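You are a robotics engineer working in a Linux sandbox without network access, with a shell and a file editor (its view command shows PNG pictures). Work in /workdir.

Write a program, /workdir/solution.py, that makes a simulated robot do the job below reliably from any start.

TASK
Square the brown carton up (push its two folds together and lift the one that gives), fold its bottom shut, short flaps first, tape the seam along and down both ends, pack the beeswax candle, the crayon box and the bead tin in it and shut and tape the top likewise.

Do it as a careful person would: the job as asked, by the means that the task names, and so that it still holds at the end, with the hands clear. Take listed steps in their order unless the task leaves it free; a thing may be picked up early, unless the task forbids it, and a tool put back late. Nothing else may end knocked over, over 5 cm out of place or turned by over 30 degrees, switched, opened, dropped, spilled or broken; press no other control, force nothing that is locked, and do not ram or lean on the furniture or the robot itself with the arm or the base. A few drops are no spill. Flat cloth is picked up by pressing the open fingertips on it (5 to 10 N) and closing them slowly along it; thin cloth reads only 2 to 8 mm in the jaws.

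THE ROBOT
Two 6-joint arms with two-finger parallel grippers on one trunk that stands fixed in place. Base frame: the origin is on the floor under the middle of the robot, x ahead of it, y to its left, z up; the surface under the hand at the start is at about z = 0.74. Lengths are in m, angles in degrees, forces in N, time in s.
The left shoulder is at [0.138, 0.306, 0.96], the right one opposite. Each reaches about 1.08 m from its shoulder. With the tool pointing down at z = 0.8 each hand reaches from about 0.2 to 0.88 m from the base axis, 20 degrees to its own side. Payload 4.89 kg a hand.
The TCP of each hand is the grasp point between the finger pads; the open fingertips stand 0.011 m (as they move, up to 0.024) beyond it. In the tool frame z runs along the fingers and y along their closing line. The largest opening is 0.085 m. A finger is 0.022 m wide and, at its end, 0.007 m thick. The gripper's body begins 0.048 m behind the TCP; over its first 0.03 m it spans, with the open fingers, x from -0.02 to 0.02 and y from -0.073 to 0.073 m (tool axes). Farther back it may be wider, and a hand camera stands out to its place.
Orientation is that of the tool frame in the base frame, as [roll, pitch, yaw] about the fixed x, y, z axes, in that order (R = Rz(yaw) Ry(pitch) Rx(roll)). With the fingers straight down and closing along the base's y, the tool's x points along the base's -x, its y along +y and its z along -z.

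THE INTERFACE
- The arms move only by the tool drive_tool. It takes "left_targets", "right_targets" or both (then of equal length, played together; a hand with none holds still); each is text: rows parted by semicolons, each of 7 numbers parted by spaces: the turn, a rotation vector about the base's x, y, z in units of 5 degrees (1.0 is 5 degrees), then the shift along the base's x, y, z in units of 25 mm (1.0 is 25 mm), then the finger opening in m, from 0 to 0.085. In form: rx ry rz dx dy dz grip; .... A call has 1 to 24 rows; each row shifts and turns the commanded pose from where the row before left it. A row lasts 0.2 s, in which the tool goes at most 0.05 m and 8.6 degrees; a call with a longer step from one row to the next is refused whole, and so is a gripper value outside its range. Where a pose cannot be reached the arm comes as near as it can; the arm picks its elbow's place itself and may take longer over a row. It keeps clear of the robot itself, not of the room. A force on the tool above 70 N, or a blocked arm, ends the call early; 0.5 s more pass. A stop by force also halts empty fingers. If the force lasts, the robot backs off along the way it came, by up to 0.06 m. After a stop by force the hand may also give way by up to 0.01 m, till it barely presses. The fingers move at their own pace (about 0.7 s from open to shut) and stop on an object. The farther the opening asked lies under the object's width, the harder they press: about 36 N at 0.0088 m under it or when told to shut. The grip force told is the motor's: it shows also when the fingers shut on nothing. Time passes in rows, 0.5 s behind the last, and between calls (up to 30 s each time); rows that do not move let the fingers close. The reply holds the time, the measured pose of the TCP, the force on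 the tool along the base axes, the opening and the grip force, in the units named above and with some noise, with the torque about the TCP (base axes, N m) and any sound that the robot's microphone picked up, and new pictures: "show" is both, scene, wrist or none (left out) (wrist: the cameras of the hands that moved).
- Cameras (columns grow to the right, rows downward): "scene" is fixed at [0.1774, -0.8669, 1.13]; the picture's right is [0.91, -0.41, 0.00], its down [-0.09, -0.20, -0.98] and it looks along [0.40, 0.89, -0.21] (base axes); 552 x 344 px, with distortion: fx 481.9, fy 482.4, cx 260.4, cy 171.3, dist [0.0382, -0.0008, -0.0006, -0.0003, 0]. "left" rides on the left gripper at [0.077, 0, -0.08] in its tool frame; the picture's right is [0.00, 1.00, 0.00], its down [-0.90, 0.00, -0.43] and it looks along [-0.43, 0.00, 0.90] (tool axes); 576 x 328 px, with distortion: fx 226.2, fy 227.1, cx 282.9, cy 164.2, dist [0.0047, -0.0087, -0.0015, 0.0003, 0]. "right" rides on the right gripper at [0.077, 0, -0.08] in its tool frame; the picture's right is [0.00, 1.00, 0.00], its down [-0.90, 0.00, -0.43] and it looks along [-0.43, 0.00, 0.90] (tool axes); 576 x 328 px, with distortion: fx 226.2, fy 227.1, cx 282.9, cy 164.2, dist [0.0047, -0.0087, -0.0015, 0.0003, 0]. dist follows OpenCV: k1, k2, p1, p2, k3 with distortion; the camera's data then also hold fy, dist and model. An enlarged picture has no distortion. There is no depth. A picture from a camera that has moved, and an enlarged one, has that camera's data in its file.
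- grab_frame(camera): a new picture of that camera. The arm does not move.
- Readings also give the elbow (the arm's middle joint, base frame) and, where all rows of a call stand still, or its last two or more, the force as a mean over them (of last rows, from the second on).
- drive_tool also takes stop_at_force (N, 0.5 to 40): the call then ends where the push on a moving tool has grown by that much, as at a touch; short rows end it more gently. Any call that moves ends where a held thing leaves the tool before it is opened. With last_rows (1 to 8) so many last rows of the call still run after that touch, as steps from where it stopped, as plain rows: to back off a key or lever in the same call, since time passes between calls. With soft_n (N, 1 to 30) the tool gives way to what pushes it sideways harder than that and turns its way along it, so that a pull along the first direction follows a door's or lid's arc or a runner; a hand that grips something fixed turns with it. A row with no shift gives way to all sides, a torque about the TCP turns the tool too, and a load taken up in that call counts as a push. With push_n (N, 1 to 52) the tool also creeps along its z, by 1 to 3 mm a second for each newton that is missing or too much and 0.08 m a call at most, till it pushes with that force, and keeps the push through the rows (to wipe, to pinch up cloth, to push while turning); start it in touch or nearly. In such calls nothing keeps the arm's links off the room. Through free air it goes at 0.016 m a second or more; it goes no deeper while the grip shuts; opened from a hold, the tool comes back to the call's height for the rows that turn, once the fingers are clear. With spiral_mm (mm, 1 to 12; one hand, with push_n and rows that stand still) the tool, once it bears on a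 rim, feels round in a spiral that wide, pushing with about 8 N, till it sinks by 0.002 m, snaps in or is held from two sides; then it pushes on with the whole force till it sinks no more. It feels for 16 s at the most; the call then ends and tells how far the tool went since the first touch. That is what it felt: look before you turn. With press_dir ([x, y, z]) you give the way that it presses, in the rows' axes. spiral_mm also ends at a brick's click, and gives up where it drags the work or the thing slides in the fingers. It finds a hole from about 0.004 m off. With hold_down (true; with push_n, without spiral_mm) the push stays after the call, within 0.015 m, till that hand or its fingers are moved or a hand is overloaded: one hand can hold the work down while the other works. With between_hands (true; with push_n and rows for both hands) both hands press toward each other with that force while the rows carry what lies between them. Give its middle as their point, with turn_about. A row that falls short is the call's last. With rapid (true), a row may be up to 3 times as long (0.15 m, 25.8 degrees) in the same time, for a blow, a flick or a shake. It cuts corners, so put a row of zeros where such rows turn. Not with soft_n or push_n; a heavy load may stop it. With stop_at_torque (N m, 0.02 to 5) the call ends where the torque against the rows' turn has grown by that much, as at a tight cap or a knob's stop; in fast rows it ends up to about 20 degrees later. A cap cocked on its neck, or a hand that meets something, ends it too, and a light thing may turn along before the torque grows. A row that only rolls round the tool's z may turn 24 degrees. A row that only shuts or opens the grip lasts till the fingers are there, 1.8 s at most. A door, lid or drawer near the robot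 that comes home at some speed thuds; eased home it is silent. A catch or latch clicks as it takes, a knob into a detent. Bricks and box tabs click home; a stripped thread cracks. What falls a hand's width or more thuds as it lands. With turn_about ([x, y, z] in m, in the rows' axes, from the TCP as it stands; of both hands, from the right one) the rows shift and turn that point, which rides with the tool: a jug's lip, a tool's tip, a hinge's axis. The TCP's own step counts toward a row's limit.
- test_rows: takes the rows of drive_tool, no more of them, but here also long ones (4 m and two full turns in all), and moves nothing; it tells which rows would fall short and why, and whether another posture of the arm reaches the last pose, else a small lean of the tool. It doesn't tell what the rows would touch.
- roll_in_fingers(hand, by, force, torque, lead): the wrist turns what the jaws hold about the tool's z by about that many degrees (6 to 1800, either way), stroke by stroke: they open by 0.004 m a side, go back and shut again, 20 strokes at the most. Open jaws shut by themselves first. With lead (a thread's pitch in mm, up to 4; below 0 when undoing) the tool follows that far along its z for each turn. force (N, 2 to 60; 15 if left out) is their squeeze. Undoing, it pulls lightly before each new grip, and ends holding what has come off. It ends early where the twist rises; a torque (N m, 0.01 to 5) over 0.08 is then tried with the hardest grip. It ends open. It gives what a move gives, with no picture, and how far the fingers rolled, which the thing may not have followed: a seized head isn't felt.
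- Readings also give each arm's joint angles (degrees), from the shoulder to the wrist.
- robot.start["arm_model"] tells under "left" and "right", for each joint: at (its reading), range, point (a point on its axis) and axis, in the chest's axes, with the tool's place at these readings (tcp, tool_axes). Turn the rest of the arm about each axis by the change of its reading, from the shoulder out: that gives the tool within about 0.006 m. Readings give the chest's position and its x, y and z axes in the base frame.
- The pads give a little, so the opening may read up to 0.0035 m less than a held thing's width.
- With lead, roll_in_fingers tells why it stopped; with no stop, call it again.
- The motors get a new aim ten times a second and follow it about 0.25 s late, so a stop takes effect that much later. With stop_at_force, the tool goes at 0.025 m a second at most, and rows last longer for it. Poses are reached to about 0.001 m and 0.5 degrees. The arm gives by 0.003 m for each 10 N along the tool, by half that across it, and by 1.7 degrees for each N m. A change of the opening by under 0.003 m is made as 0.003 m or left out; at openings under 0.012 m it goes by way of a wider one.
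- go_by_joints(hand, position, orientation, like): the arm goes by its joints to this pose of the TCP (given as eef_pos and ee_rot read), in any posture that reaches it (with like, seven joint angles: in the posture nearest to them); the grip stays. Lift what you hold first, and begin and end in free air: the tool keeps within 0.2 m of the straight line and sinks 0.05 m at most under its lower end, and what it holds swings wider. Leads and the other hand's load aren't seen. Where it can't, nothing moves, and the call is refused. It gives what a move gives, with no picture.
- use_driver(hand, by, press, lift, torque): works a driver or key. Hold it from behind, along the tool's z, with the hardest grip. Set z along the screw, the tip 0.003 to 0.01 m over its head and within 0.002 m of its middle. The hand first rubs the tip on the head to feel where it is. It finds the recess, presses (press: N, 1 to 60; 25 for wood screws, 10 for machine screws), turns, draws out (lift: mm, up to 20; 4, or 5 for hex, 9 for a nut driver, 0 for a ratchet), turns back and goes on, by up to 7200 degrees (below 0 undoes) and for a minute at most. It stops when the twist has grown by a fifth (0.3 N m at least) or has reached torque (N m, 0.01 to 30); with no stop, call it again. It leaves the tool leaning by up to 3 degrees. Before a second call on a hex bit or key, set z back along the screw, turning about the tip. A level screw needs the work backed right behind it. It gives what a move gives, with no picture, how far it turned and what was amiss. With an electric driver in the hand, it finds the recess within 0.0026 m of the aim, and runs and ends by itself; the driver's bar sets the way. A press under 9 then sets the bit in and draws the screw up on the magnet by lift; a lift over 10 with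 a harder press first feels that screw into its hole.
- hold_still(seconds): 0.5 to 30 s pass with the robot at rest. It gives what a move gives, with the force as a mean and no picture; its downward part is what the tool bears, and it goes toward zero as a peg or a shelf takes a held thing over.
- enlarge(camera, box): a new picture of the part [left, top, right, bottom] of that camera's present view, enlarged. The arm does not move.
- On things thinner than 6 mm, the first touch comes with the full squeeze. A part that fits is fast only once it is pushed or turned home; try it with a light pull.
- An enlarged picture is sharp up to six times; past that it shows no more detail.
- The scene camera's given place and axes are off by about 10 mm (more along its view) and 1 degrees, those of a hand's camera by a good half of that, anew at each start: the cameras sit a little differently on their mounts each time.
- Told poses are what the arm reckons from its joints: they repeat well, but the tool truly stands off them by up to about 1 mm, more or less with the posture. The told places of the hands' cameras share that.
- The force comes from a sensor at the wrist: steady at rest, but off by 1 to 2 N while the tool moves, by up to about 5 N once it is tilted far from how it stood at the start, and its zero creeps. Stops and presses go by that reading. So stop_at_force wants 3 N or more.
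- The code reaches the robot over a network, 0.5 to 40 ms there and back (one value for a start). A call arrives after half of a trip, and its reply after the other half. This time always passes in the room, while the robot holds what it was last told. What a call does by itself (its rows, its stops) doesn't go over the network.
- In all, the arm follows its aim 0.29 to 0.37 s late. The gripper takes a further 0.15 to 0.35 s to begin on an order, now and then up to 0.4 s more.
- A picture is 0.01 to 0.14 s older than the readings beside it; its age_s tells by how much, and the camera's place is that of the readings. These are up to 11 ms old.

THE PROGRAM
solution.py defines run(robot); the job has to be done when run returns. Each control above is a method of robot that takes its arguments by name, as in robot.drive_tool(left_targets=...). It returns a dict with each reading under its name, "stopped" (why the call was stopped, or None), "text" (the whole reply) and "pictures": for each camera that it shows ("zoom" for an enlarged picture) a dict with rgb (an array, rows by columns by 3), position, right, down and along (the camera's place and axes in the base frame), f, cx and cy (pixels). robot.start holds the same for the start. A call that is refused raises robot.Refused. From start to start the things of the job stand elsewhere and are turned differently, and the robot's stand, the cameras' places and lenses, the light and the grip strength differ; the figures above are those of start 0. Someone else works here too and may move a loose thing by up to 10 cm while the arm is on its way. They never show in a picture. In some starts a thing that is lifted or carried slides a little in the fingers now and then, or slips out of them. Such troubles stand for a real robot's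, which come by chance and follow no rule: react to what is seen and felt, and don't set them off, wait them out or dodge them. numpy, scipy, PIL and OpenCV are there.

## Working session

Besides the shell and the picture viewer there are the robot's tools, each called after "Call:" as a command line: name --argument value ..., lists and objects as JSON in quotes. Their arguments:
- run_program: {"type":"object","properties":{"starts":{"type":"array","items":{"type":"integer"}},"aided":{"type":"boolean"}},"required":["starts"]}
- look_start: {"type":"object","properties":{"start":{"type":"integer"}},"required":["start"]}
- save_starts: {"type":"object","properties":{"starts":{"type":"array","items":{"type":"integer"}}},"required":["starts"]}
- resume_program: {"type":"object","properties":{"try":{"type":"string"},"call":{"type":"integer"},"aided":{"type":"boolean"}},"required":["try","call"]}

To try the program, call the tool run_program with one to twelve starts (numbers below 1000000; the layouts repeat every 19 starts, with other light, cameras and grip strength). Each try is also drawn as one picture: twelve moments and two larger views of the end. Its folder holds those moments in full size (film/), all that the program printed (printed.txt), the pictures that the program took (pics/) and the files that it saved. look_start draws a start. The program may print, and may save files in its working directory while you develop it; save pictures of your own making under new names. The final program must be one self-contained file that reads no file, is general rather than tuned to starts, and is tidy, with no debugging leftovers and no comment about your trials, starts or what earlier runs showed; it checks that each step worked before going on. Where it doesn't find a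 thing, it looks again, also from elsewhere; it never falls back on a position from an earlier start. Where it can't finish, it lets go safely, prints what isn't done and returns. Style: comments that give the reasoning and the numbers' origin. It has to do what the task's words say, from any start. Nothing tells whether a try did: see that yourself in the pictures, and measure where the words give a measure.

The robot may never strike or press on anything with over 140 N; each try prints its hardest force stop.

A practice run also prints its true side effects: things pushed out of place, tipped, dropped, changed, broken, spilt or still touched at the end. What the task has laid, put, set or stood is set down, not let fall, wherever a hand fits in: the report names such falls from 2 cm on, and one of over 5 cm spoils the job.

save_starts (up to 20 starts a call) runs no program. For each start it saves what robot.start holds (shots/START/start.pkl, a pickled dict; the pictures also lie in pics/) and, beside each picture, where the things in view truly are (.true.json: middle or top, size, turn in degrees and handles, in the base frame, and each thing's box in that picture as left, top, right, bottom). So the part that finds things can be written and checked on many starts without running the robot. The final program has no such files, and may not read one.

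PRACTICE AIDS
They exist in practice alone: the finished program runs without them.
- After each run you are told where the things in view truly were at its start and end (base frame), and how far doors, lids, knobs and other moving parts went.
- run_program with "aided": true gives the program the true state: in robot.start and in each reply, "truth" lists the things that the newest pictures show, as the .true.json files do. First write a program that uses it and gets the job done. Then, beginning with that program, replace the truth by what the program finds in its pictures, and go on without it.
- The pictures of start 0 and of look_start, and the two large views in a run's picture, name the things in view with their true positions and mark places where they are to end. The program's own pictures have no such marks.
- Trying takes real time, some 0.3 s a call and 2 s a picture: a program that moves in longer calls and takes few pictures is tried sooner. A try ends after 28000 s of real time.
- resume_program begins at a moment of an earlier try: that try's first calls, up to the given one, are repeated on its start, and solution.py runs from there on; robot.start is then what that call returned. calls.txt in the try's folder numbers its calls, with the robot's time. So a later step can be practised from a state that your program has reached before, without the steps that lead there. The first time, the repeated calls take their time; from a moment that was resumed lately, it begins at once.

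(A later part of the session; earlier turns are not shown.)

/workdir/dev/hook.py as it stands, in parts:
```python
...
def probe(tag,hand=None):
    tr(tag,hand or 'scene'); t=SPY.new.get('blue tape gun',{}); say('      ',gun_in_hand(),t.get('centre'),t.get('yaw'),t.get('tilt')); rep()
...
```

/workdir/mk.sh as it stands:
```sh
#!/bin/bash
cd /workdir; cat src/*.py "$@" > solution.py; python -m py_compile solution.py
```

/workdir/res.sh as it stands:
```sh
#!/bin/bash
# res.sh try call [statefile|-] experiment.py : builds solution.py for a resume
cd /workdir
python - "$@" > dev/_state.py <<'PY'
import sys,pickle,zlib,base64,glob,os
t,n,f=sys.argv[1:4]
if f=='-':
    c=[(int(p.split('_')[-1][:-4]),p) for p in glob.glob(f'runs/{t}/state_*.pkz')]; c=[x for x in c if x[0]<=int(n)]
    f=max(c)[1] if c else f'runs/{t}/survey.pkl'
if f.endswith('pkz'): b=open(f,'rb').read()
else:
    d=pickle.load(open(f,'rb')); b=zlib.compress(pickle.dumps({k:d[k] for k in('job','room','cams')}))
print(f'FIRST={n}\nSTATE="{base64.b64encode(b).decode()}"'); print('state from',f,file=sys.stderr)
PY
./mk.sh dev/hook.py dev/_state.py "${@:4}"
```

```bash
cd /workdir && cat src/c_vision.py; ls runs/041_start21 runs/041_start21/pics runs/041_start21/film; sed -n 76,125p runs/041_start21/calls.txt | cut -c1-120
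```

```text
# ---------------------------------------------------------------- pictures

class Camera:
    """A hand camera: its white balance, and where it truly sits on its mount.

    The told place is off by several mm. Features that pictures from different poses share must
    lie on rays that meet, and that fixes the six numbers of the error.
    """
    SPREAD = np.array([0.006, 0.006, 0.012, 0.012, 0.012, 0.012])   # expected error, m and rad

    def __init__(self, picture):
        self.error = np.zeros(6)
        self.features, self.pairs = [], []
        # The table fills much of the first picture; its red and blue are 0.82 and 0.87 of its green.
        rgb = cv2.GaussianBlur(picture['rgb'].astype(np.float32), (0, 0), 1) + 8
        red, green, blue = rgb.transpose(2, 0, 1)
        table = (green > 1.1 * red) & (green > blue) & (green > 60)
        self.gains = np.ones(3, np.float32)
        if table.mean() > 0.03:
            self.gains[::2] = 0.82 / np.median((red / green)[table]), 0.87 / np.median((blue / green)[table])

    def calibrate(self, view):
        grey = view.rgb.mean(axis=2)
        grey = np.uint8(np.clip(grey * 140 / np.median(grey), 0, 255))
        sift = cv2.SIFT_create(2500, contrastThreshold=0.015, enable_precise_upscale=True)
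        points, marks = sift.detectAndCompute(grey, np.uint8(view.free))
        if len(points) < 10:
            return
        rays = np.array([[*p.pt, 1] for p in points]) @ np.linalg.inv(view.lens).T
        rays /= np.linalg.norm(rays, axis=1, keepdims=True)
        marks = np.sqrt(marks / marks.sum(axis=1, keepdims=True))
        for other, other_rays, other_marks in self.features:
            same = [(a.queryIdx, a.trainIdx) for a, b in cv2.BFMatcher().knnMatch(marks, other_marks, k=2)
                    if a.distance < 0.8 * b.distance]
            if same and np.linalg.norm(view.told[0] - other.told[0]) > 0.04:
                i, j = np.array(same).T
                self.pairs.append((view, rays[i], other, other_rays[j]))
        self.features.append((view, rays, marks))
        if not self.pairs:
            return
        for gate in (12, 5, 2, 1.2):                                 # pixels
            good = np.abs(self.misses(self.error)) < gate
            self.error = least_squares(
                lambda e: np.r_[self.misses(e)[good] / 0.3, e / self.SPREAD],    # 0.3 px of noise
                self.error, loss='cauchy', f_scale=gate, x_scale=self.SPREAD).x

    def misses(self, error):
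        """By how many pixels the two rays to each shared feature pass each other."""
        out = []
        for a, rays_a, b, rays_b in self.pairs:
            (pa, axes_a), (pb, axes_b) = a.pose(error), b.pose(error)
            ra, rb, base = rays_a @ axes_a.T, rays_b @ axes_b.T, pb - pa
            scale = np.sqrt((np.cross(base, ra) ** 2 + np.cross(base, rb) ** 2).sum(axis=1))
            out.append(np.cross(ra, rb) @ base / scale * a.lens[0, 0])
        return np.concatenate(out)


class View:
    """One picture, freed of distortion and colour cast, with its colours sorted into classes."""

    def __init__(self, picture, camera):
        self.camera = camera
        self.told = np.array(picture['position']), np.column_stack([picture[k] for k in ('right', 'down', 'along')])
        self.lens = np.array([[picture['f'], 0, picture['cx']],
                              [0, picture.get('fy', picture['f']), picture['cy']], [0, 0, 1]])
        rgb = picture['rgb'].astype(np.float32)
        free = np.ones(rgb.shape[:2], np.float32)
        if picture.get('dist') is not None:
            rgb, free = (cv2.undistort(m, self.lens, np.array(picture['dist'], float)) for m in (rgb, free))
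        self.rgb = rgb * camera.gains
        # The camera's own fingers come into the picture from below, no farther than 6 degrees
        # under its axis; there, whatever is near to black is taken for them.
        soft = cv2.GaussianBlur(self.rgb, (0, 0), 0.8)
        self.light = np.percentile(soft[..., 1], 75)
        below = np.arange(len(rgb))[:, None] > picture['cy'] + 0.09 * picture['f']
        grey = np.ptp(soft, axis=2) < 0.15 * self.light
        own = below & grey & (soft.max(axis=2) < 0.42 * self.light)
        own = cv2.morphologyEx(np.uint8(own), cv2.MORPH_OPEN, np.ones((5, 5), np.uint8))
        self.free = (cv2.dilate(own, np.ones((17, 17), np.uint8)) == 0) & (free > 0.99)
        # Classes by the logarithms of red and blue over green, which shade leaves nearly as they are.
        r, g, b = np.log(soft + 8).transpose(2, 0, 1)
        u, v, bright = r - g, b - g, soft[..., 1] / self.light
        self.colour = {
            'green': ramp(-u, 0.05, 0.14) * ramp(-v, -0.03, 0.05),
            'tan': ramp(u, 0.05, 0.15) * ramp(-v, 0.1, 0.2) * ramp(-u, -0.7, -0.55),
            'blue': ramp(v - u, 0.2, 0.35) * ramp(-u, 0.04, 0.1) * ramp(v, 0.05, 0.15),
            'purple': ramp(v, 0.1, 0.2) * ramp(u, 0.03, 0.1) * ramp(v - u, -0.03, 0.03),
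            'red': ramp(u, 0.55, 0.75) * ramp(0.6 * u - np.abs(v), 0, 0.1),
            'yellow': ramp(-v - 1.6 * u, 0.05, 0.3) * ramp(u, 0.03, 0.1) * ramp(bright, 0.45, 0.7),
            'white': ramp(-np.hypot(u, v), -0.16, -0.1) * ramp(bright, 0.6, 0.8),
        }

    def pose(self, error=None):
        error = self.camera.error if error is None else error
        place, axes = self.told
        return place + axes @ error[:3], axes @ Rotation.from_rotvec(error[3:]).as_matrix()

    def project(self, points):
        place, axes = self.pose()
        seen = (np.asarray(points) - place) @ axes @ self.lens.T
        return seen[..., :2] / np.maximum(seen[..., 2:], 0.005)

    def read(self, layer, pixels):
        """A layer's values at these pixels (rows by columns by 2), zero outside the picture."""
        pixels = np.clip(pixels, -9, 9999).astype(np.float32)
        return cv2.remap(layer.astype(np.float32), pixels, None, cv2.INTER_LINEAR)


STEP = 0.005    # cell size of the plans in which things are sought


def plan(views, height, middle, half, colours):
    """The colours that the views show on a level plane: 1 there, -1 not there, 0 unseen."""
    offsets = np.arange(-half, half + STEP / 2, STEP)
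    x, y = np.meshgrid(middle[0] + offsets, middle[1] + offsets)
    cells = np.dstack([x, y, np.full_like(x, TABLE + height)])
    total, layers = 1e-3, dict.fromkeys(colours, 0)
    for view in views:
        pixels = view.project(cells)
        weight = view.read(view.free, pixels) * (0.4 / np.linalg.norm(cells - view.pose()[0], axis=2)) ** 4
        total = total + weight
        for name in layers:
            layers[name] = layers[name] + weight * (2 * view.read(view.colour[name], pixels) - 1)
    return cells, {name: np.float32(layer / total) for name, layer in layers.items()}


def search(views, thing, middle, radius, headings):
    """The pose at which the plan looks most like the thing's patches of colour, and how well (0 to 1)."""
    cells, layers = plan(views, thing.top, middle, radius + thing.reach, {p[0] for p in thing.patches})
    n = int(thing.reach / STEP)
    x, y = np.meshgrid(*[np.arange(-n, n + 1) * STEP] * 2)
    within = np.linalg.norm(cells[..., :2] - middle[:2], axis=2) <= radius
    best = -np.inf, None
    for angle in headings:
        u, v = cos(angle) * x + sin(angle) * y, cos(angle) * y - sin(angle) * x
        score = 0
        for colour, weight, shape in thing.patches:
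            mask = np.float32(shape(u, v))
            score = score + weight * cv2.filter2D(layers[colour], -1, mask / mask.sum())
        score = np.where(within, score, -1)
        at = np.unravel_index(score.argmax(), score.shape)
        if score[at] > best[0]:
            best = score[at], np.array([*cells[at][:2], angle])
    return best[1], best[0]


def outline(view, solids):
    """Points on the outline that convex solids make in a view, as (corner, corner, share, solid)."""
    corners = [view.project(s) for s in solids]
    hulls = [cv2.convexHull(np.float32(c), returnPoints=False)[:, 0] for c in corners]
    first = np.cumsum([0] + [len(s) for s in solids])
    rows = []
    for k, hull in enumerate(hulls):
        for a, b in zip(hull, np.roll(hull, -1)):
            n = int(np.clip(np.linalg.norm(corners[k][a] - corners[k][b]) / 4, 1, 100))
            rows += [(first[k] + a, first[k] + b, (i + 0.5) / n, k) for i in range(n)]
    a, b, share, solid = np.array(rows).T
    a, b, solid, share = a.astype(int), b.astype(int), solid.astype(int), share[:, None]
    points = np.concatenate(solids)
    pixels, along = view.project(points[a] * (1 - share) + points[b] * share), np.concatenate(corners)
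    along = along[b] - along[a]
    outward = along[:, ::-1] * [1, -1] / np.maximum(np.linalg.norm(along, axis=1, keepdims=True), 1e-9)
    covered = np.zeros(view.free.shape, np.uint8)
    for c, hull in zip(corners, hulls):
        cv2.fillConvexPoly(covered, np.int32(np.clip(c[hull], -1e5, 1e5) * 16), 1, shift=4)
    keep = view.read(covered, (pixels + 2.5 * outward)[None])[0] < 0.5
    for side in (-3, 3):
        keep &= view.read(view.free, (pixels + side * outward)[None])[0] > 0.99
    return a[keep], b[keep], share[keep], solid[keep], pixels[keep], outward[keep]


def sweep(views, model, numbers, radius):
    """The numbers with that place and heading at which a model's outline best parts tan from other colours."""
    solids, middle = [s for s, _ in model(numbers)], np.array([*numbers[:2], 0])
    offsets = np.arange(-radius, radius + 0.005, 0.01)
    moves = box(offsets, offsets, range(-30, 31, 6))
    turns = Rotation.from_euler('z', moves[:, 2:], degrees=True).as_matrix()
    points, score = np.concatenate(solids) - middle, -np.linalg.norm(moves * [1, 1, 0.002], axis=1)
    for view in views:
        a, b, share, _, _, outward = (column[::3] for column in outline(view, solids))
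        if len(a):
            edge = points[a] * (1 - share) + points[b] * share
            pixels = view.project(np.einsum('fij,nj->fni', turns, edge) + (middle + moves * [1, 1, 0])[:, None])
            inside, outside = (view.read(view.colour['tan'], pixels + side * outward) for side in (-6, 6))
            score = score + ((inside - outside) * view.read(view.free, pixels + 6 * outward)).sum(axis=1)
    return np.r_[numbers[:3] + moves[score.argmax()], numbers[3:]]


def fit(views, model, start, spread, reaches=(10, 6, 3, 2)):
    """Move a model till its outline lies on the edges in the views.

    model(numbers) gives convex solids, each with the mix of red, green and blue that is higher
    inside it than around it. spread tells how far each number may well be off at the start.
    Returns the numbers, the share of the outline that is confirmed, and what doubt is left.
    """
    numbers, spread = np.array(start, float), np.array(spread, float)
    mixes = [tuple(mix) for _, mix in model(numbers)]
    layers = [{mix: cv2.GaussianBlur(v.rgb @ np.float32(mix), (0, 0), 0.8) / v.light for mix in set(mixes)}
              for v in views]
    for reach in reaches:
        solids, edges = [s for s, _ in model(numbers)], []
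        steps = np.arange(-reach - 1, reach + 1.01, 0.25)
        for view, layer in zip(views, layers):
            a, b, share, solid, pixels, outward = outline(view, solids)
            if not len(a):
                continue
            across = pixels[:, None] + steps[:, None] * outward[:, None]
            values = {mix: view.read(layer[mix], across) for mix in layer}
            values = np.array([values[mixes[k]][i] for i, k in enumerate(solid)])
            fall = (values[:, :-8] - values[:, 8:]) * (view.read(view.free, across)[:, 4:-4] > 0.99)
            peak = (fall * np.exp(-0.5 * (steps[4:-4] / reach) ** 2)).argmax(axis=1)
            near = np.abs(np.arange(fall.shape[1]) - peak[:, None]) <= 6
            strength = fall[np.arange(len(peak)), peak]
            mass = np.maximum(fall - 0.7 * strength[:, None], 0) * near + 1e-9
            offset = (mass * steps[4:-4]).sum(axis=1) / mass.sum(axis=1)
            edges.append((view, a, b, share, pixels + offset[:, None] * outward, outward, ramp(strength, 0.03, 0.1)))
        if not edges:
            return numbers, 0.0, spread

        def gaps(trial):
            points = np.concatenate([s for s, _ in model(trial)])
            return np.concatenate([((view.project(points[a] * (1 - share) + points[b] * share) - found)
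                                    * outward).sum(axis=1) for view, a, b, share, found, outward, _ in edges])

        weight = np.concatenate([e[-1] for e in edges])
        for _ in range(4):
            gap = gaps(numbers)
            slopes = np.column_stack([(gaps(numbers + 0.01 * d) - gap) / 0.01 for d in np.diag(spread)])
            trust = weight / (1 + (gap / (0.3 * reach)) ** 2)
            normal = slopes.T @ (trust[:, None] * slopes) + np.eye(len(spread))
            numbers -= spread * np.linalg.solve(normal, slopes.T @ (trust * gap) + (numbers - start) / spread)
    confirmed = np.mean(weight * (np.abs(gaps(numbers)) < 1.5))
    return numbers, confirmed, spread * np.sqrt(np.diag(np.linalg.inv(normal)))

runs/041_start21:
calls.txt
film
film.png
log.txt
pics
printed.txt
solution.py
state_82.pkz
survey.pkl

runs/041_start21/film:
00_0s.png
01_26s.png
02_50s.png
03_68s.png
04_87s.png
05_115s.png
06_137s.png
07_171s.png
08_181s.png
09_212s.png
10_264s.png
11_308s.png

runs/041_start21/pics:
104_right.json
104_right.png
108_right.json
108_right.png
116_scene.json
116_scene.png
118_scene.json
118_scene.png
120_scene.json
120_scene.png
122_scene.json
122_scene.png
133_right.json
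133_right.png
136_left.json
136_left.png
137_right.json
137_right.png
140_right.json
140_right.png
149_right.json
149_right.png
155_left.json
155_left.png
156_right.json
156_right.png
159_right.json
159_right.png
168_right.json
168_right.png
174_left.json
174_left.png
175_right.json
175_right.png
178_right.json
178_right.png
187_right.json
187_right.png
193_left.json
193_left.png
194_right.json
194_right.png
197_right.json
197_right.png
206_right.json
206_right.png
211_left.json
211_left.png
212_right.json
212_right.png
76 141.4 s drive_tool
77 142.7 s drive_tool
78 143.5 s drive_tool
79 144.4 s drive_tool
80 147.2 s drive_tool
81 149.1 s drive_tool
82 149.1 s grab_frame
83 154.8 s drive_tool
84 156.6 s drive_tool
85 156.6 s grab_frame
86 157.8 s drive_tool
87 160.8 s drive_tool
88 163.1 s drive_tool
89 168.5 s drive_tool
90 169.4 s drive_tool
91 170.8 s drive_tool
92 170.8 s grab_frame
93 175.2 s drive_tool
94 175.2 s grab_frame
95 177.1 s drive_tool
96 177.2 s grab_frame
97 180.5 s drive_tool
98 180.6 s grab_frame
99 182.3 s drive_tool
100 187.8 s drive_tool
101 189.2 s drive_tool
102 190.3 s hold_still
103 191.5 s drive_tool
104 192.4 s drive_tool
105 194.2 s drive_tool
106 195.1 s drive_tool
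107 197.0 s drive_tool
108 197.0 s grab_frame
109 200.7 s drive_tool
110 200.8 s grab_frame
111 200.9 s grab_frame
112 204.1 s drive_tool
113 206.0 s drive_tool
114 206.0 s grab_frame
115 207.7 s drive_tool
116 210.8 s drive_tool
117 212.4 s drive_tool
118 213.9 s drive_tool
119 215.5 s drive_tool
120 217.6 s drive_tool
121 221.1 s drive_tool
122 221.1 s grab_frame
123 223.2 s drive_tool
124 224.1 s drive_tool
125 224.9 s drive_tool
```

```bash
cd /workdir && cat mont.py; python mont.py m.png 2 1.0 runs/041_start21/pics/116_scene.png runs/041_start21/pics/118_scene.png runs/041_start21/pics/120_scene.png runs/041_start21/pics/122_scene.png runs/041_start21/pics/133_right.png runs/041_start21/pics/140_right.png
```

```text
import sys,glob
from PIL import Image,ImageDraw
# usage: mont.py out cols scale files...
out,cols,sc=sys.argv[1],int(sys.argv[2]),float(sys.argv[3]); fs=sys.argv[4:]
w,h=int(576*sc),int(347*sc)
rows=(len(fs)+cols-1)//cols
W=Image.new('RGB',(w*cols,h*rows))
for i,f in enumerate(fs):
    m=Image.open(f).convert('RGB'); s=min(w/m.width,h/m.height); m=m.resize((int(m.width*s),int(m.height*s)),Image.LANCZOS)
    ImageDraw.Draw(m).text((3,3),f.split('/')[-1],fill=(255,255,0))
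    W.paste(m,(w*(i%cols),h*(i//cols)))
W.save(out)
```

View /workdir/m.png

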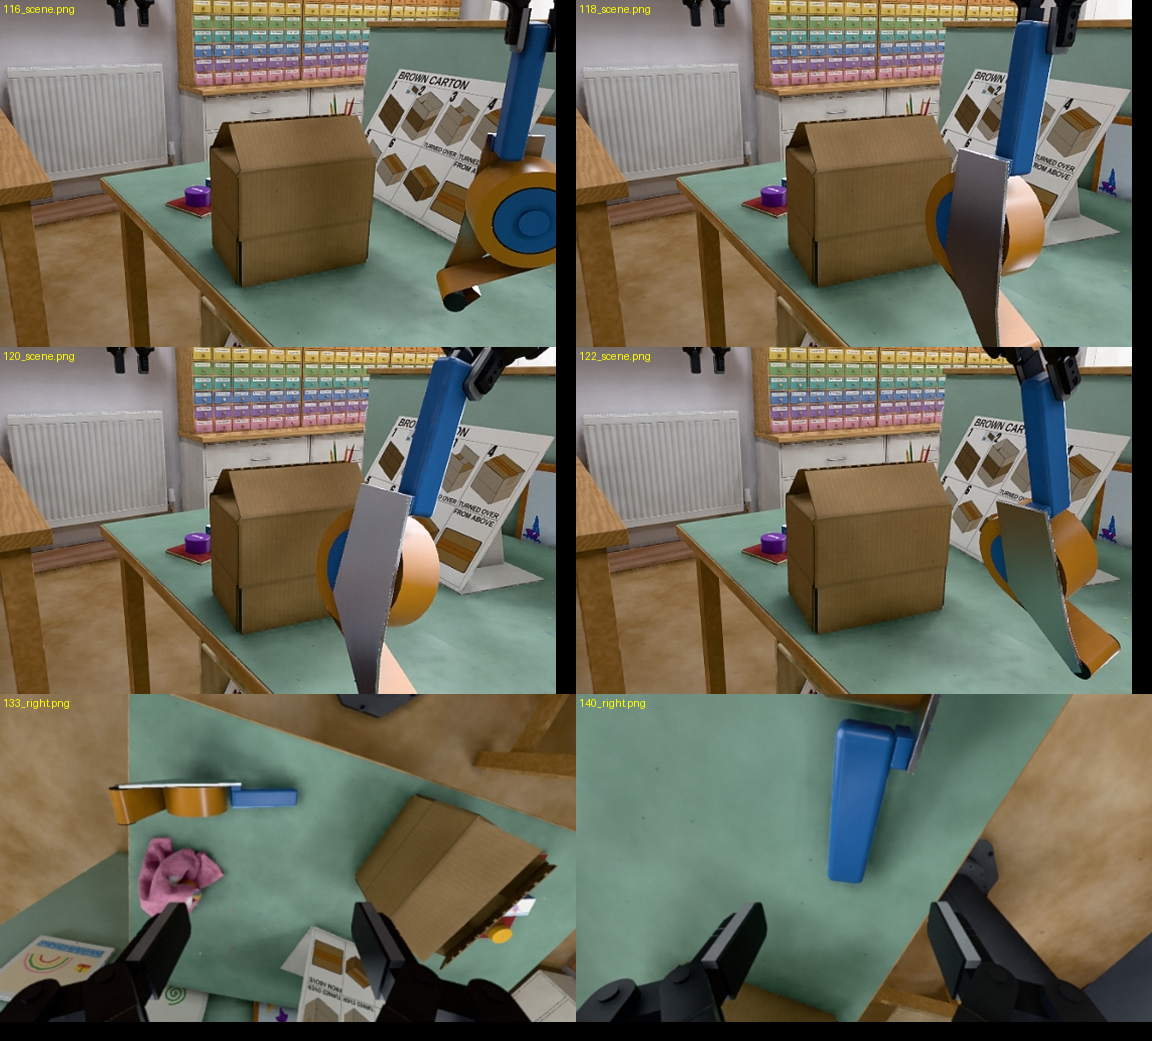

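```bash
cd /workdir
cat > dev/e25.py <<'E'
def main(job):
    probe('now')
E
./res.sh 041_start21 108 - dev/e25.py
```

```text
state from runs/041_start21/state_82.pkz
```

Call:
resume_program --try "041_start21" --call 108 --aided true

```text
start 21: the program ran to its end; ended at 197 s after 1 calls; force stops 0; side effects: none; picture: runs/042_start21/film.png
truly, at the start (base frame, m): brown carton middle [0.644, 0.095, 0.742], turned -68.0 degrees; beeswax candle middle [0.725, 0.379, 0.765], turned 108.0 degrees; brown carton inside top [0.603, 0.078, 0.818], turned -68.0 degrees; crayon box middle [0.641, 0.352, 0.763], turned 108.0 degrees; bead tin middle [0.557, 0.324, 0.763], turned 108.0 degrees; red project board middle [0.641, 0.352, 0.744], turned 108.0 degrees; brown carton back bottom flap middle [0.619, -0.078, 0.751], turned to 0.0 degrees (shut 90.0, open 0.0); brown carton right bottom flap middle [0.636, -0.109, 0.744], turned to -0.0 degrees (shut 90.0, open 0.0); brown carton front bottom flap middle [0.562, 0.061, 0.742], turned to 0.0 degrees (shut 90.0, open 0.0); brown carton back wall middle [0.701, -0.044, 0.751], turned to 178.0 degrees (shut 90.0, open 0.0); brown carton left bottom flap middle [0.552, 0.095, 0.748], turned to 0.0 degrees (shut 90.0, open 0.0); blue tape gun middle [0.654, -0.254, 0.769], turned 0.0 degrees; brown carton left wall middle [0.631, 0.127, 0.748], turned to 2.0 degrees (shut 90.0, open 0.0); brown carton back top flap middle [0.784, -0.01, 0.751], turned to 0.0 degrees (shut 90.0, open 0.0); brown carton left top flap middle [0.71, 0.16, 0.748], turned to 0.0 degrees (shut 90.0, open 0.0); brown carton front top flap middle [0.727, 0.129, 0.742], turned to 0.0 degrees (shut 90.0,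 open 0.0)
truly, at the end (base frame, m): brown carton middle [0.61, 0.123, 0.866], turned 170.0 degrees; beeswax candle middle [0.725, 0.379, 0.765], turned 108.0 degrees; brown carton inside top [0.597, 0.047, 0.911], turned 170.0 degrees; crayon box middle [0.641, 0.352, 0.763], turned 108.0 degrees; bead tin middle [0.557, 0.324, 0.763], turned 108.0 degrees; brown carton back bottom flap middle [0.583, -0.002, 0.945], turned to 43.9 degrees (shut 90.0, open 0.0); blue tape gun middle [0.528, -0.362, 0.769], turned 20.0 degrees; brown carton back wall middle [0.578, -0.028, 0.866], turned to 92.3 degrees (shut 90.0, open 0.0); brown carton right bottom flap middle [0.521, 0.059, 0.914], turned to 88.4 degrees (shut 90.0, open 0.0); brown carton left bottom flap middle [0.667, 0.036, 0.914], turned to 88.6 degrees (shut 90.0, open 0.0); brown carton back top flap middle [0.579, -0.027, 0.778], turned to 0.9 degrees (shut 90.0, open 0.0); brown carton right wall middle [0.484, 0.066, 0.866], turned to 87.7 degrees (shut 90.0, open 0.0); brown carton front bottom flap middle [0.605, 0.094, 0.942], turned to 49.3 degrees (shut 90.0, open 0.0); red project board middle [0.641, 0.352, 0.744], turned 108.0 degrees
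truly, parts that move: brown carton back bottom flap turns from 90 (shut) to 0 (open) degrees: 0 at the start, 0 to 43.9 on the way, 43.9 at the end; brown carton right bottom flap turns from 90 (shut) to 0 (open) degrees: -0 at the start, -0 to 88.4 on the way, 88.4 at the end; brown carton front bottom flap turns from 90 (shut) to 0 (open) degrees: 0 at the start, 0 to 49.3 on the way, 49.3 at the end; brown carton back wall turns from 90 (shut) to 0 (open) degrees: 178 at the start, 92.3 to 178 on the way, 92.3 at the end; brown carton left bottom flap turns from 90 (shut) to 0 (open) degrees: 0 at the start, 0 to 88.6 on the way, 88.6 at the end; brown carton left wall turns from 90 (shut) to 0 (open) degrees: 2 at the start, 2 to 87.7 on the way, 87.7 at the end; brown carton back top flap turns from 90 (shut) to 0 (open) degrees: 0 at the start, 0 to 0.9 on the way, 0.9 at the end; brown carton left top flap turns from 90 (shut) to 0 (open) degrees: 0 at the start, 0 to 0 on the way, 0 at the end
```

```bash
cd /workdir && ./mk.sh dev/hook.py
```

```text
(no output)
```

Call:
run_program --starts '[19,23,27,31,32,34]' --aided true

```text
start 19: the program ran to its end; ended at 521 s after 281 calls; force stops 0; side effects: none; picture: runs/043_start19/film.png
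truly, at the start (base frame, m): brown carton middle [0.681, 0.166, 0.742], turned -95.0 degrees; beeswax candle middle [0.693, 0.388, 0.765], turned -3.0 degrees; brown carton inside top [0.636, 0.169, 0.818], turned -95.0 degrees; crayon box middle [0.697, 0.475, 0.763], turned -3.0 degrees; bead tin middle [0.701, 0.563, 0.763], turned -3.0 degrees; brown carton back bottom flap middle [0.58, 0.024, 0.751], turned to 0.0 degrees (shut 90.0, open 0.0); brown carton right bottom flap middle [0.581, -0.012, 0.744], turned to -0.0 degrees (shut 90.0, open 0.0); brown carton back wall middle [0.668, 0.016, 0.751], turned to 178.0 degrees (shut 90.0, open 0.0); brown carton right wall middle [0.666, -0.019, 0.744], turned to 2.0 degrees (shut 90.0, open 0.0); red project board middle [0.697, 0.475, 0.744], turned -3.0 degrees; brown carton right top flap middle [0.75, -0.026, 0.744], turned to -0.0 degrees (shut 90.0, open 0.0); brown carton back top flap middle [0.757, 0.009, 0.751], turned to 0.0 degrees (shut 90.0, open 0.0); blue tape gun middle [0.707, -0.202, 0.769], turned -1.0 degrees; brown carton front bottom flap middle [0.592, 0.173, 0.742], turned to 0.0 degrees (shut 90.0, open 0.0); brown carton left bottom flap middle [0.599, 0.208, 0.748], turned to 0.0 degrees (shut 90.0, open 0.0); brown carton left wall middle [0.684, 0.201, 0.748], turned to 2.0 degrees (shut 90.0, open 0.0)
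truly, at the end (base frame, m): brown carton middle [0.638, 0.168, 0.792], turned 0.0 degrees; red project board middle [0.697, 0.475, 0.744], turned -3.0 degrees
truly, parts that move: brown carton back bottom flap turns from 90 (shut) to 0 (open) degrees: 0 at the start, 0 to 90.3 on the way, 90 at the end; brown carton right bottom flap turns from 90 (shut) to 0 (open) degrees: -0 at the start, -0 to 99 on the way, 89.7 at the end; brown carton back wall turns from 90 (shut) to 0 (open) degrees: 178 at the start, 45 to 178 on the way, 92.6 at the end; brown carton right wall turns from 90 (shut) to 0 (open) degrees: 2 at the start, 2 to 135.1 on the way, 87.4 at the end; brown carton right top flap turns from 90 (shut) to 0 (open) degrees: -0 at the start, -0 to 96.4 on the way, 89.9 at the end; brown carton back top flap turns from 90 (shut) to 0 (open) degrees: 0 at the start, 0 to 90.2 on the way, 90 at the end; brown carton front bottom flap turns from 90 (shut) to 0 (open) degrees: 0 at the start, 0 to 90.3 on the way, 90 at the end; brown carton left bottom flap turns from 90 (shut) to 0 (open) degrees: 0 at the start, 0 to 96.6 on the way, 89.7 at the end
DONE

start 23: the program ran to its end; ended at 602 s after 340 calls; force stops 0; side effects: none; picture: runs/043_start23/film.png
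truly, at the start (base frame, m): brown carton middle [0.709, 0.089, 0.742], turned -104.0 degrees; beeswax candle middle [0.56, 0.315, 0.765], turned -50.0 degrees; brown carton inside top [0.666, 0.1, 0.818], turned -104.0 degrees; crayon box middle [0.627, 0.371, 0.763], turned -50.0 degrees; bead tin middle [0.695, 0.428, 0.763], turned -50.0 degrees; brown carton back bottom flap middle [0.585, -0.034, 0.751], turned to 0.0 degrees (shut 90.0, open 0.0); brown carton back wall middle [0.671, -0.056, 0.751], turned to 178.0 degrees (shut 90.0, open 0.0); red project board middle [0.627, 0.371, 0.744], turned -50.0 degrees; brown carton back top flap middle [0.758, -0.079, 0.751], turned to 0.0 degrees (shut 90.0, open 0.0); brown carton front bottom flap middle [0.623, 0.111, 0.742], turned to 0.0 degrees (shut 90.0, open 0.0); blue tape gun middle [0.677, -0.279, 0.769], turned 0.0 degrees; brown carton left bottom flap middle [0.635, 0.144, 0.748], turned to 0.0 degrees (shut 90.0, open 0.0); brown carton left wall middle [0.717, 0.123, 0.748], turned to 2.0 degrees (shut 90.0, open 0.0); brown carton front top flap middle [0.795, 0.067, 0.742], turned to 0.0 degrees (shut 90.0, open 0.0); brown carton left top flap middle [0.8, 0.102, 0.748], turned to 0.0 degrees (shut 90.0, open 0.0)
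truly, at the end (base frame, m): brown carton middle [0.636, 0.138, 0.792], turned 1.0 degrees; blue tape gun middle [0.824, -0.209, 0.79], turned -113.0 degrees; brown carton back top flap middle [0.639, 0.023, 0.843], turned to 90.0 degrees (shut 90.0, open 0.0); brown carton right top flap middle [0.712, 0.063, 0.839], turned to 90.0 degrees (shut 90.0, open 0.0); brown carton back wall middle [0.64, -0.016, 0.792], turned to 90.3 degrees (shut 90.0, open 0.0); pink t-shirt middle [0.863, -0.464, 0.771], its own corners (two of the hem, then the upper outer ends) [[0.761, -0.501, 0.742], [0.851, -0.502, 0.741], [0.939, -0.527, 0.743], [0.811, -0.41, 0.741]], the middle of its top edge [0.956, -0.421, 0.749], 21% lying open
truly, parts that move: brown carton back bottom flap turns from 90 (shut) to 0 (open) degrees: 0 at the start, 0 to 90.2 on the way, 90 at the end; brown carton back wall turns from 90 (shut) to 0 (open) degrees: 178 at the start, 45 to 178 on the way, 90.3 at the end; brown carton back top flap turns from 90 (shut) to 0 (open) degrees: 0 at the start, 0 to 90.3 on the way, 90 at the end; brown carton front bottom flap turns from 90 (shut) to 0 (open) degrees: 0 at the start, 0 to 90.3 on the way, 90 at the end; brown carton left bottom flap turns from 90 (shut) to 0 (open) degrees: 0 at the start, 0 to 96.2 on the way, 89.7 at the end; brown carton left wall turns from 90 (shut) to 0 (open) degrees: 2 at the start, 2 to 135.1 on the way, 89.7 at the end; brown carton front top flap turns from 90 (shut) to 0 (open) degrees: 0 at the start, -1.1 to 90.3 on the way, 90.3 at the end; brown carton left top flap turns from 90 (shut) to 0 (open) degrees: 0 at the start, 0 to 98.9 on the way, 90 at the end
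"solution.py", line 1686, in main
    job.do(*step)
    ~~~~~~^^^^^^^
  File "solution.py", line 1602, in do
    raise Failed('five attempts have failed')
<run_path>.Failed: five attempts have failed

start 27: the program ran to its end; ended at 826 s after 445 calls; force stops 1, the hardest at 70 N; side effects: none; picture: runs/043_start27/film.png
truly, at the start (base frame, m): brown carton middle [0.628, -0.371, 0.742], turned -134.0 degrees; beeswax candle middle [0.846, -0.241, 0.765], turned -34.0 degrees; brown carton inside top [0.596, -0.34, 0.818], turned -134.0 degrees; crayon box middle [0.895, -0.168, 0.763], turned -34.0 degrees; bead tin middle [0.944, -0.094, 0.763], turned -34.0 degrees; blue tape gun middle [0.432, -0.628, 0.769], turned -48.0 degrees; brown carton back wall middle [0.524, -0.478, 0.751], turned to 178.0 degrees (shut 90.0, open 0.0); brown carton back top flap middle [0.588, -0.54, 0.751], turned to 0.0 degrees (shut 90.0, open 0.0); brown carton right bottom flap middle [0.438, -0.444, 0.744], turned to -0.0 degrees (shut 90.0, open 0.0); brown carton back bottom flap middle [0.46, -0.416, 0.751], turned to 0.0 degrees (shut 90.0, open 0.0); brown carton left bottom flap middle [0.592, -0.286, 0.748], turned to 0.0 degrees (shut 90.0, open 0.0); brown carton front top flap middle [0.692, -0.432, 0.742], turned to 0.0 degrees (shut 90.0, open 0.0); brown carton front bottom flap middle [0.564, -0.309, 0.742], turned to 0.0 degrees (shut 90.0, open 0.0); brown carton left wall middle [0.653, -0.345, 0.748], turned to 2.0 degrees (shut 90.0, open 0.0); brown carton left top flap middle [0.714, -0.405, 0.748], turned to 0.0 degrees (shut 90.0, open 0.0); leaflet middle [0.852, -0.637, 0.873], turned -129.0 degrees
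truly, at the end (base frame, m): brown carton middle [0.646, -0.342, 0.792], turned 13.0 degrees; brown carton left top flap middle [0.594, -0.431, 0.839], turned to 89.7 degrees (shut 90.0, open 0.0); blue tape gun middle [0.49, -0.547, 0.769], turned 180.0 degrees; brown carton left wall middle [0.558, -0.441, 0.792], turned to 87.4 degrees (shut 90.0, open 0.0); brown carton back top flap middle [0.678, -0.453, 0.843], turned to 90.0 degrees (shut 90.0, open 0.0); brown carton front top flap middle [0.654, -0.379, 0.843], turned to 90.0 degrees (shut 90.0, open 0.0); brown carton back wall middle [0.687, -0.49, 0.792], turned to 92.6 degrees (shut 90.0, open 0.0); brown carton right top flap middle [0.739, -0.4, 0.839], turned to 89.7 degrees (shut 90.0, open 0.0)
truly, parts that move: brown carton back wall turns from 90 (shut) to 0 (open) degrees: 178 at the start, 45 to 178 on the way, 92.6 at the end; brown carton back top flap turns from 90 (shut) to 0 (open) degrees: 0 at the start, 0 to 90 on the way, 90 at the end; brown carton right bottom flap turns from 90 (shut) to 0 (open) degrees: -0 at the start, -0 to 95.4 on the way, 89.7 at the end; brown carton back bottom flap turns from 90 (shut) to 0 (open) degrees: 0 at the start, 0 to 90 on the way, 90 at the end; brown carton left bottom flap turns from 90 (shut) to 0 (open) degrees: 0 at the start, 0 to 94.7 on the way, 89.7 at the end; brown carton front top flap turns from 90 (shut) to 0 (open) degrees: 0 at the start, -1.2 to 90 on the way, 90 at the end; brown carton front bottom flap turns from 90 (shut) to 0 (open) degrees: 0 at the start, 0 to 90 on the way, 90 at the end; brown carton left wall turns from 90 (shut) to 0 (open) degrees: 2 at the start, 2 to 135.1 on the way, 87.4 at the end
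"solution.py", line 1686, in main
    job.do(*step)
    ~~~~~~^^^^^^^
  File "solution.py", line 1602, in do
    raise Failed('five attempts have failed')
<run_path>.Failed: five attempts have failed

start 31: the program ran to its end; ended at 544 s after 293 calls; force stops 0; side effects: none; picture: runs/043_start31/film.png
truly, at the start (base frame, m): brown carton middle [0.552, 0.066, 0.742], turned -73.0 degrees; beeswax candle middle [0.5, 0.478, 0.765], turned -137.0 degrees; brown carton inside top [0.51, 0.053, 0.818], turned -73.0 degrees; crayon box middle [0.559, 0.413, 0.763], turned -137.0 degrees; bead tin middle [0.619, 0.348, 0.763], turned -137.0 degrees; red project board middle [0.559, 0.413, 0.744], turned -137.0 degrees; brown carton back wall middle [0.596, -0.077, 0.751], turned to 178.0 degrees (shut 90.0, open 0.0); brown carton back bottom flap middle [0.511, -0.103, 0.751], turned to 0.0 degrees (shut 90.0, open 0.0); brown carton left wall middle [0.542, 0.1, 0.748], turned to 2.0 degrees (shut 90.0, open 0.0); brown carton right wall middle [0.606, -0.111, 0.744], turned to 2.0 degrees (shut 90.0, open 0.0); brown carton back top flap middle [0.681, -0.051, 0.751], turned to 0.0 degrees (shut 90.0, open 0.0); brown carton front bottom flap middle [0.467, 0.041, 0.742], turned to 0.0 degrees (shut 90.0, open 0.0); brown carton left bottom flap middle [0.461, 0.075, 0.748], turned to 0.0 degrees (shut 90.0, open 0.0); brown carton right bottom flap middle [0.525, -0.135, 0.744], turned to -0.0 degrees (shut 90.0, open 0.0); brown carton front top flap middle [0.637, 0.092, 0.742], turned to 0.0 degrees (shut 90.0, open 0.0); brown carton left top flap middle [0.623, 0.125, 0.748], turned to 0.0 degrees (shut 90.0, open 0.0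)
truly, at the end (base frame, m): brown carton middle [0.54, 0.129, 0.792], turned -1.0 degrees; red project board middle [0.559, 0.413, 0.744], turned -137.0 degrees; pink t-shirt middle [0.761, -0.457, 0.772], its own corners (two of the hem, then the upper outer ends) [[0.659, -0.484, 0.742], [0.748, -0.499, 0.741], [0.834, -0.529, 0.743], [0.723, -0.364, 0.741]], the middle of its top edge [0.857, -0.423, 0.749], 23% lying open; blue tape gun middle [0.614, -0.256, 0.769], turned 4.0 degrees
truly, parts that move: brown carton back wall turns from 90 (shut) to 0 (open) degrees: 178 at the start, 45 to 178 on the way, 92.6 at the end; brown carton back bottom flap turns from 90 (shut) to 0 (open) degrees: 0 at the start, 0 to 90.2 on the way, 90 at the end; brown carton left wall turns from 90 (shut) to 0 (open) degrees: 2 at the start, 2 to 135.1 on the way, 87.4 at the end; brown carton right wall turns from 90 (shut) to 0 (open) degrees: 2 at the start, 2 to 135.1 on the way, 87.4 at the end; brown carton back top flap turns from 90 (shut) to 0 (open) degrees: 0 at the start, 0 to 90.1 on the way, 89.9 at the end; brown carton front bottom flap turns from 90 (shut) to 0 (open) degrees: 0 at the start, 0 to 90.1 on the way, 90 at the end; brown carton left bottom flap turns from 90 (shut) to 0 (open) degrees: 0 at the start, 0 to 96.5 on the way, 89.7 at the end; brown carton right bottom flap turns from 90 (shut) to 0 (open) degrees: -0 at the start, -0 to 100.7 on the way, 89.7 at the end
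DONE

start 32: the program ran to its end; ended at 569 s after 311 calls; force stops 0; side effects: none; picture: runs/043_start32/film.png
truly, at the start (base frame, m): beeswax candle middle [1.005, 0.036, 0.765], turned -9.0 degrees; brown carton inside top [0.753, -0.064, 0.818], turned -124.0 degrees; crayon box middle [1.018, 0.123, 0.763], turned -9.0 degrees; bead tin middle [1.031, 0.21, 0.763], turned -9.0 degrees; brown carton back bottom flap middle [0.633, -0.164, 0.751], turned to 0.0 degrees (shut 90.0, open 0.0); brown carton right bottom flap middle [0.617, -0.196, 0.744], turned to -0.0 degrees (shut 90.0, open 0.0); blue tape gun middle [0.545, -0.357, 0.769], turned -46.0 degrees; brown carton back wall middle [0.707, -0.213, 0.751], turned to 178.0 degrees (shut 90.0, open 0.0); brown carton back top flap middle [0.781, -0.262, 0.751], turned to 0.0 degrees (shut 90.0, open 0.0); brown carton front bottom flap middle [0.716, -0.039, 0.742], turned to 0.0 degrees (shut 90.0, open 0.0); brown carton left bottom flap middle [0.739, -0.012, 0.748], turned to 0.0 degrees (shut 90.0, open 0.0); brown carton left wall middle [0.809, -0.059, 0.748], turned to 2.0 degrees (shut 90.0, open 0.0); brown carton front top flap middle [0.864, -0.138, 0.742], turned to 0.0 degrees (shut 90.0, open 0.0); brown carton left top flap middle [0.88, -0.106, 0.748], turned to 0.0 degrees (shut 90.0, open 0.0)
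truly, at the end (base frame, m): brown carton middle [0.737, -0.033, 0.792], turned -2.0 degrees; beeswax candle middle [0.814, -0.112, 0.765], turned -35.0 degrees; crayon box middle [0.68, -0.109, 0.762], turned -1.0 degrees; bead tin middle [0.899, 0.195, 0.755], turned -96.0 degrees; brown carton back top flap middle [0.738, -0.186, 0.882], turned to 0.5 degrees (shut 90.0, open 0.0); brown carton left top flap middle [0.626, -0.106, 0.878], turned to 0.0 degrees (shut 90.0, open 0.0); brown carton front top flap middle [0.737, -0.034, 0.881], turned to 1.2 degrees (shut 90.0, open 0.0); brown carton right top flap middle [0.85, -0.114, 0.878], turned to 0.0 degrees (shut 90.0, open 0.0); brown carton back wall middle [0.738, -0.187, 0.793], turned to 92.6 degrees (shut 90.0, open 0.0); brown carton left wall middle [0.626, -0.106, 0.793], turned to 87.4 degrees (shut 90.0, open 0.0); blue tape gun middle [0.547, -0.359, 0.769], turned -47.0 degrees; brown carton left bottom flap middle [0.664, -0.106, 0.746], turned to 89.7 degrees (shut 90.0, open 0.0); brown carton back bottom flap middle [0.74, -0.149, 0.742], turned to 89.8 degrees (shut 90.0, open 0.0); brown carton right wall middle [0.85, -0.114, 0.793], turned to 87.4 degrees (shut 90.0, open 0.0); brown carton front bottom flap middle [0.736, -0.072, 0.742], turned to 90.0 degrees (shut 90.0, open 0.0); brown carton right bottom flap middle [0.811, -0.115, 0.746], turned to 89.7 degrees (shut 90.0, open 0.0)
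truly, parts that move: brown carton back bottom flap turns from 90 (shut) to 0 (open) degrees: 0 at the start, 0 to 90.1 on the way, 89.8 at the end; brown carton right bottom flap turns from 90 (shut) to 0 (open) degrees: -0 at the start, -0 to 96.8 on the way, 89.7 at the end; brown carton back wall turns from 90 (shut) to 0 (open) degrees: 178 at the start, 45 to 178 on the way, 92.6 at the end; brown carton back top flap turns from 90 (shut) to 0 (open) degrees: 0 at the start, 0 to 3.1 on the way, 0.5 at the end; brown carton front bottom flap turns from 90 (shut) to 0 (open) degrees: 0 at the start, 0 to 90.1 on the way, 90 at the end; brown carton left bottom flap turns from 90 (shut) to 0 (open) degrees: 0 at the start, 0 to 97.1 on the way, 89.7 at the end; brown carton left wall turns from 90 (shut) to 0 (open) degrees: 2 at the start, 2 to 135.1 on the way, 87.4 at the end; brown carton front top flap turns from 90 (shut) to 0 (open) degrees: 0 at the start, -0.2 to 2.2 on the way, 1.2 at the end
"solution.py", line 1686, in main
    job.do(*step)
    ~~~~~~^^^^^^^
  File "solution.py", line 1602, in do
    raise Failed('five attempts have failed')
<run_path>.Failed: five attempts have failed

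start 34: the program ran to its end; ended at 561 s after 295 calls; force stops 0; side effects: none; picture: runs/043_start34/film.png
truly, at the start (base frame, m): brown carton middle [0.606, 0.086, 0.742], turned -85.0 degrees; beeswax candle middle [0.538, 0.277, 0.765], turned 0.0 degrees; brown carton inside top [0.562, 0.082, 0.819], turned -85.0 degrees; crayon box middle [0.537, 0.365, 0.763], turned 0.0 degrees; bead tin middle [0.537, 0.453, 0.763], turned 0.0 degrees; brown carton back bottom flap middle [0.53, -0.071, 0.751], turned to 0.0 degrees (shut 90.0, open 0.0); brown carton front bottom flap middle [0.518, 0.079, 0.742], turned to -0.0 degrees (shut 90.0, open 0.0); brown carton back wall middle [0.619, -0.063, 0.751], turned to 178.0 degrees (shut 90.0, open 0.0); brown carton left bottom flap middle [0.519, 0.114, 0.748], turned to 0.0 degrees (shut 90.0, open 0.0); brown carton left wall middle [0.603, 0.121, 0.748], turned to 2.0 degrees (shut 90.0, open 0.0); red project board middle [0.537, 0.365, 0.744], turned 0.0 degrees; brown carton right bottom flap middle [0.537, -0.105, 0.744], turned to -0.0 degrees (shut 90.0, open 0.0); brown carton back top flap middle [0.707, -0.056, 0.751], turned to 0.0 degrees (shut 90.0, open 0.0); brown carton front top flap middle [0.695, 0.094, 0.742], turned to -0.0 degrees (shut 90.0, open 0.0); brown carton left top flap middle [0.688, 0.128, 0.748], turned to 0.0 degrees (shut 90.0, open 0.0); blue tape gun middle [0.605, -0.23, 0.769], turned -13.0 degrees
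truly, at the end (base frame, m): brown carton middle [0.603, 0.166, 0.792], turned -11.0 degrees; pink t-shirt middle [0.761, -0.457, 0.772], its own corners (two of the hem, then the upper outer ends) [[0.659, -0.484, 0.742], [0.748, -0.499, 0.741], [0.834, -0.529, 0.743], [0.723, -0.364, 0.741]], the middle of its top edge [0.857, -0.423, 0.749], 23% lying open; red project board middle [0.537, 0.365, 0.744], turned 0.0 degrees; blue tape gun middle [0.608, -0.231, 0.769], turned -14.0 degrees
truly, parts that move: brown carton back bottom flap turns from 90 (shut) to 0 (open) degrees: 0 at the start, -0.3 to 90.3 on the way, 90 at the end; brown carton front bottom flap turns from 90 (shut) to 0 (open) degrees: -0 at the start, -0 to 90.3 on the way, 90 at the end; brown carton back wall turns from 90 (shut) to 0 (open) degrees: 178 at the start, 45 to 178 on the way, 92.6 at the end; brown carton left bottom flap turns from 90 (shut) to 0 (open) degrees: 0 at the start, 0 to 95.9 on the way, 89.7 at the end; brown carton left wall turns from 90 (shut) to 0 (open) degrees: 2 at the start, 2 to 135.1 on the way, 87.4 at the end; brown carton right bottom flap turns from 90 (shut) to 0 (open) degrees: -0 at the start, -0 to 101 on the way, 89.7 at the end; brown carton back top flap turns from 90 (shut) to 0 (open) degrees: 0 at the start, 0 to 90 on the way, 89.9 at the end; brown carton front top flap turns from 90 (shut) to 0 (open) degrees: -0 at the start, -0.5 to 90.1 on the way, 90.1 at the end
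DONE
```

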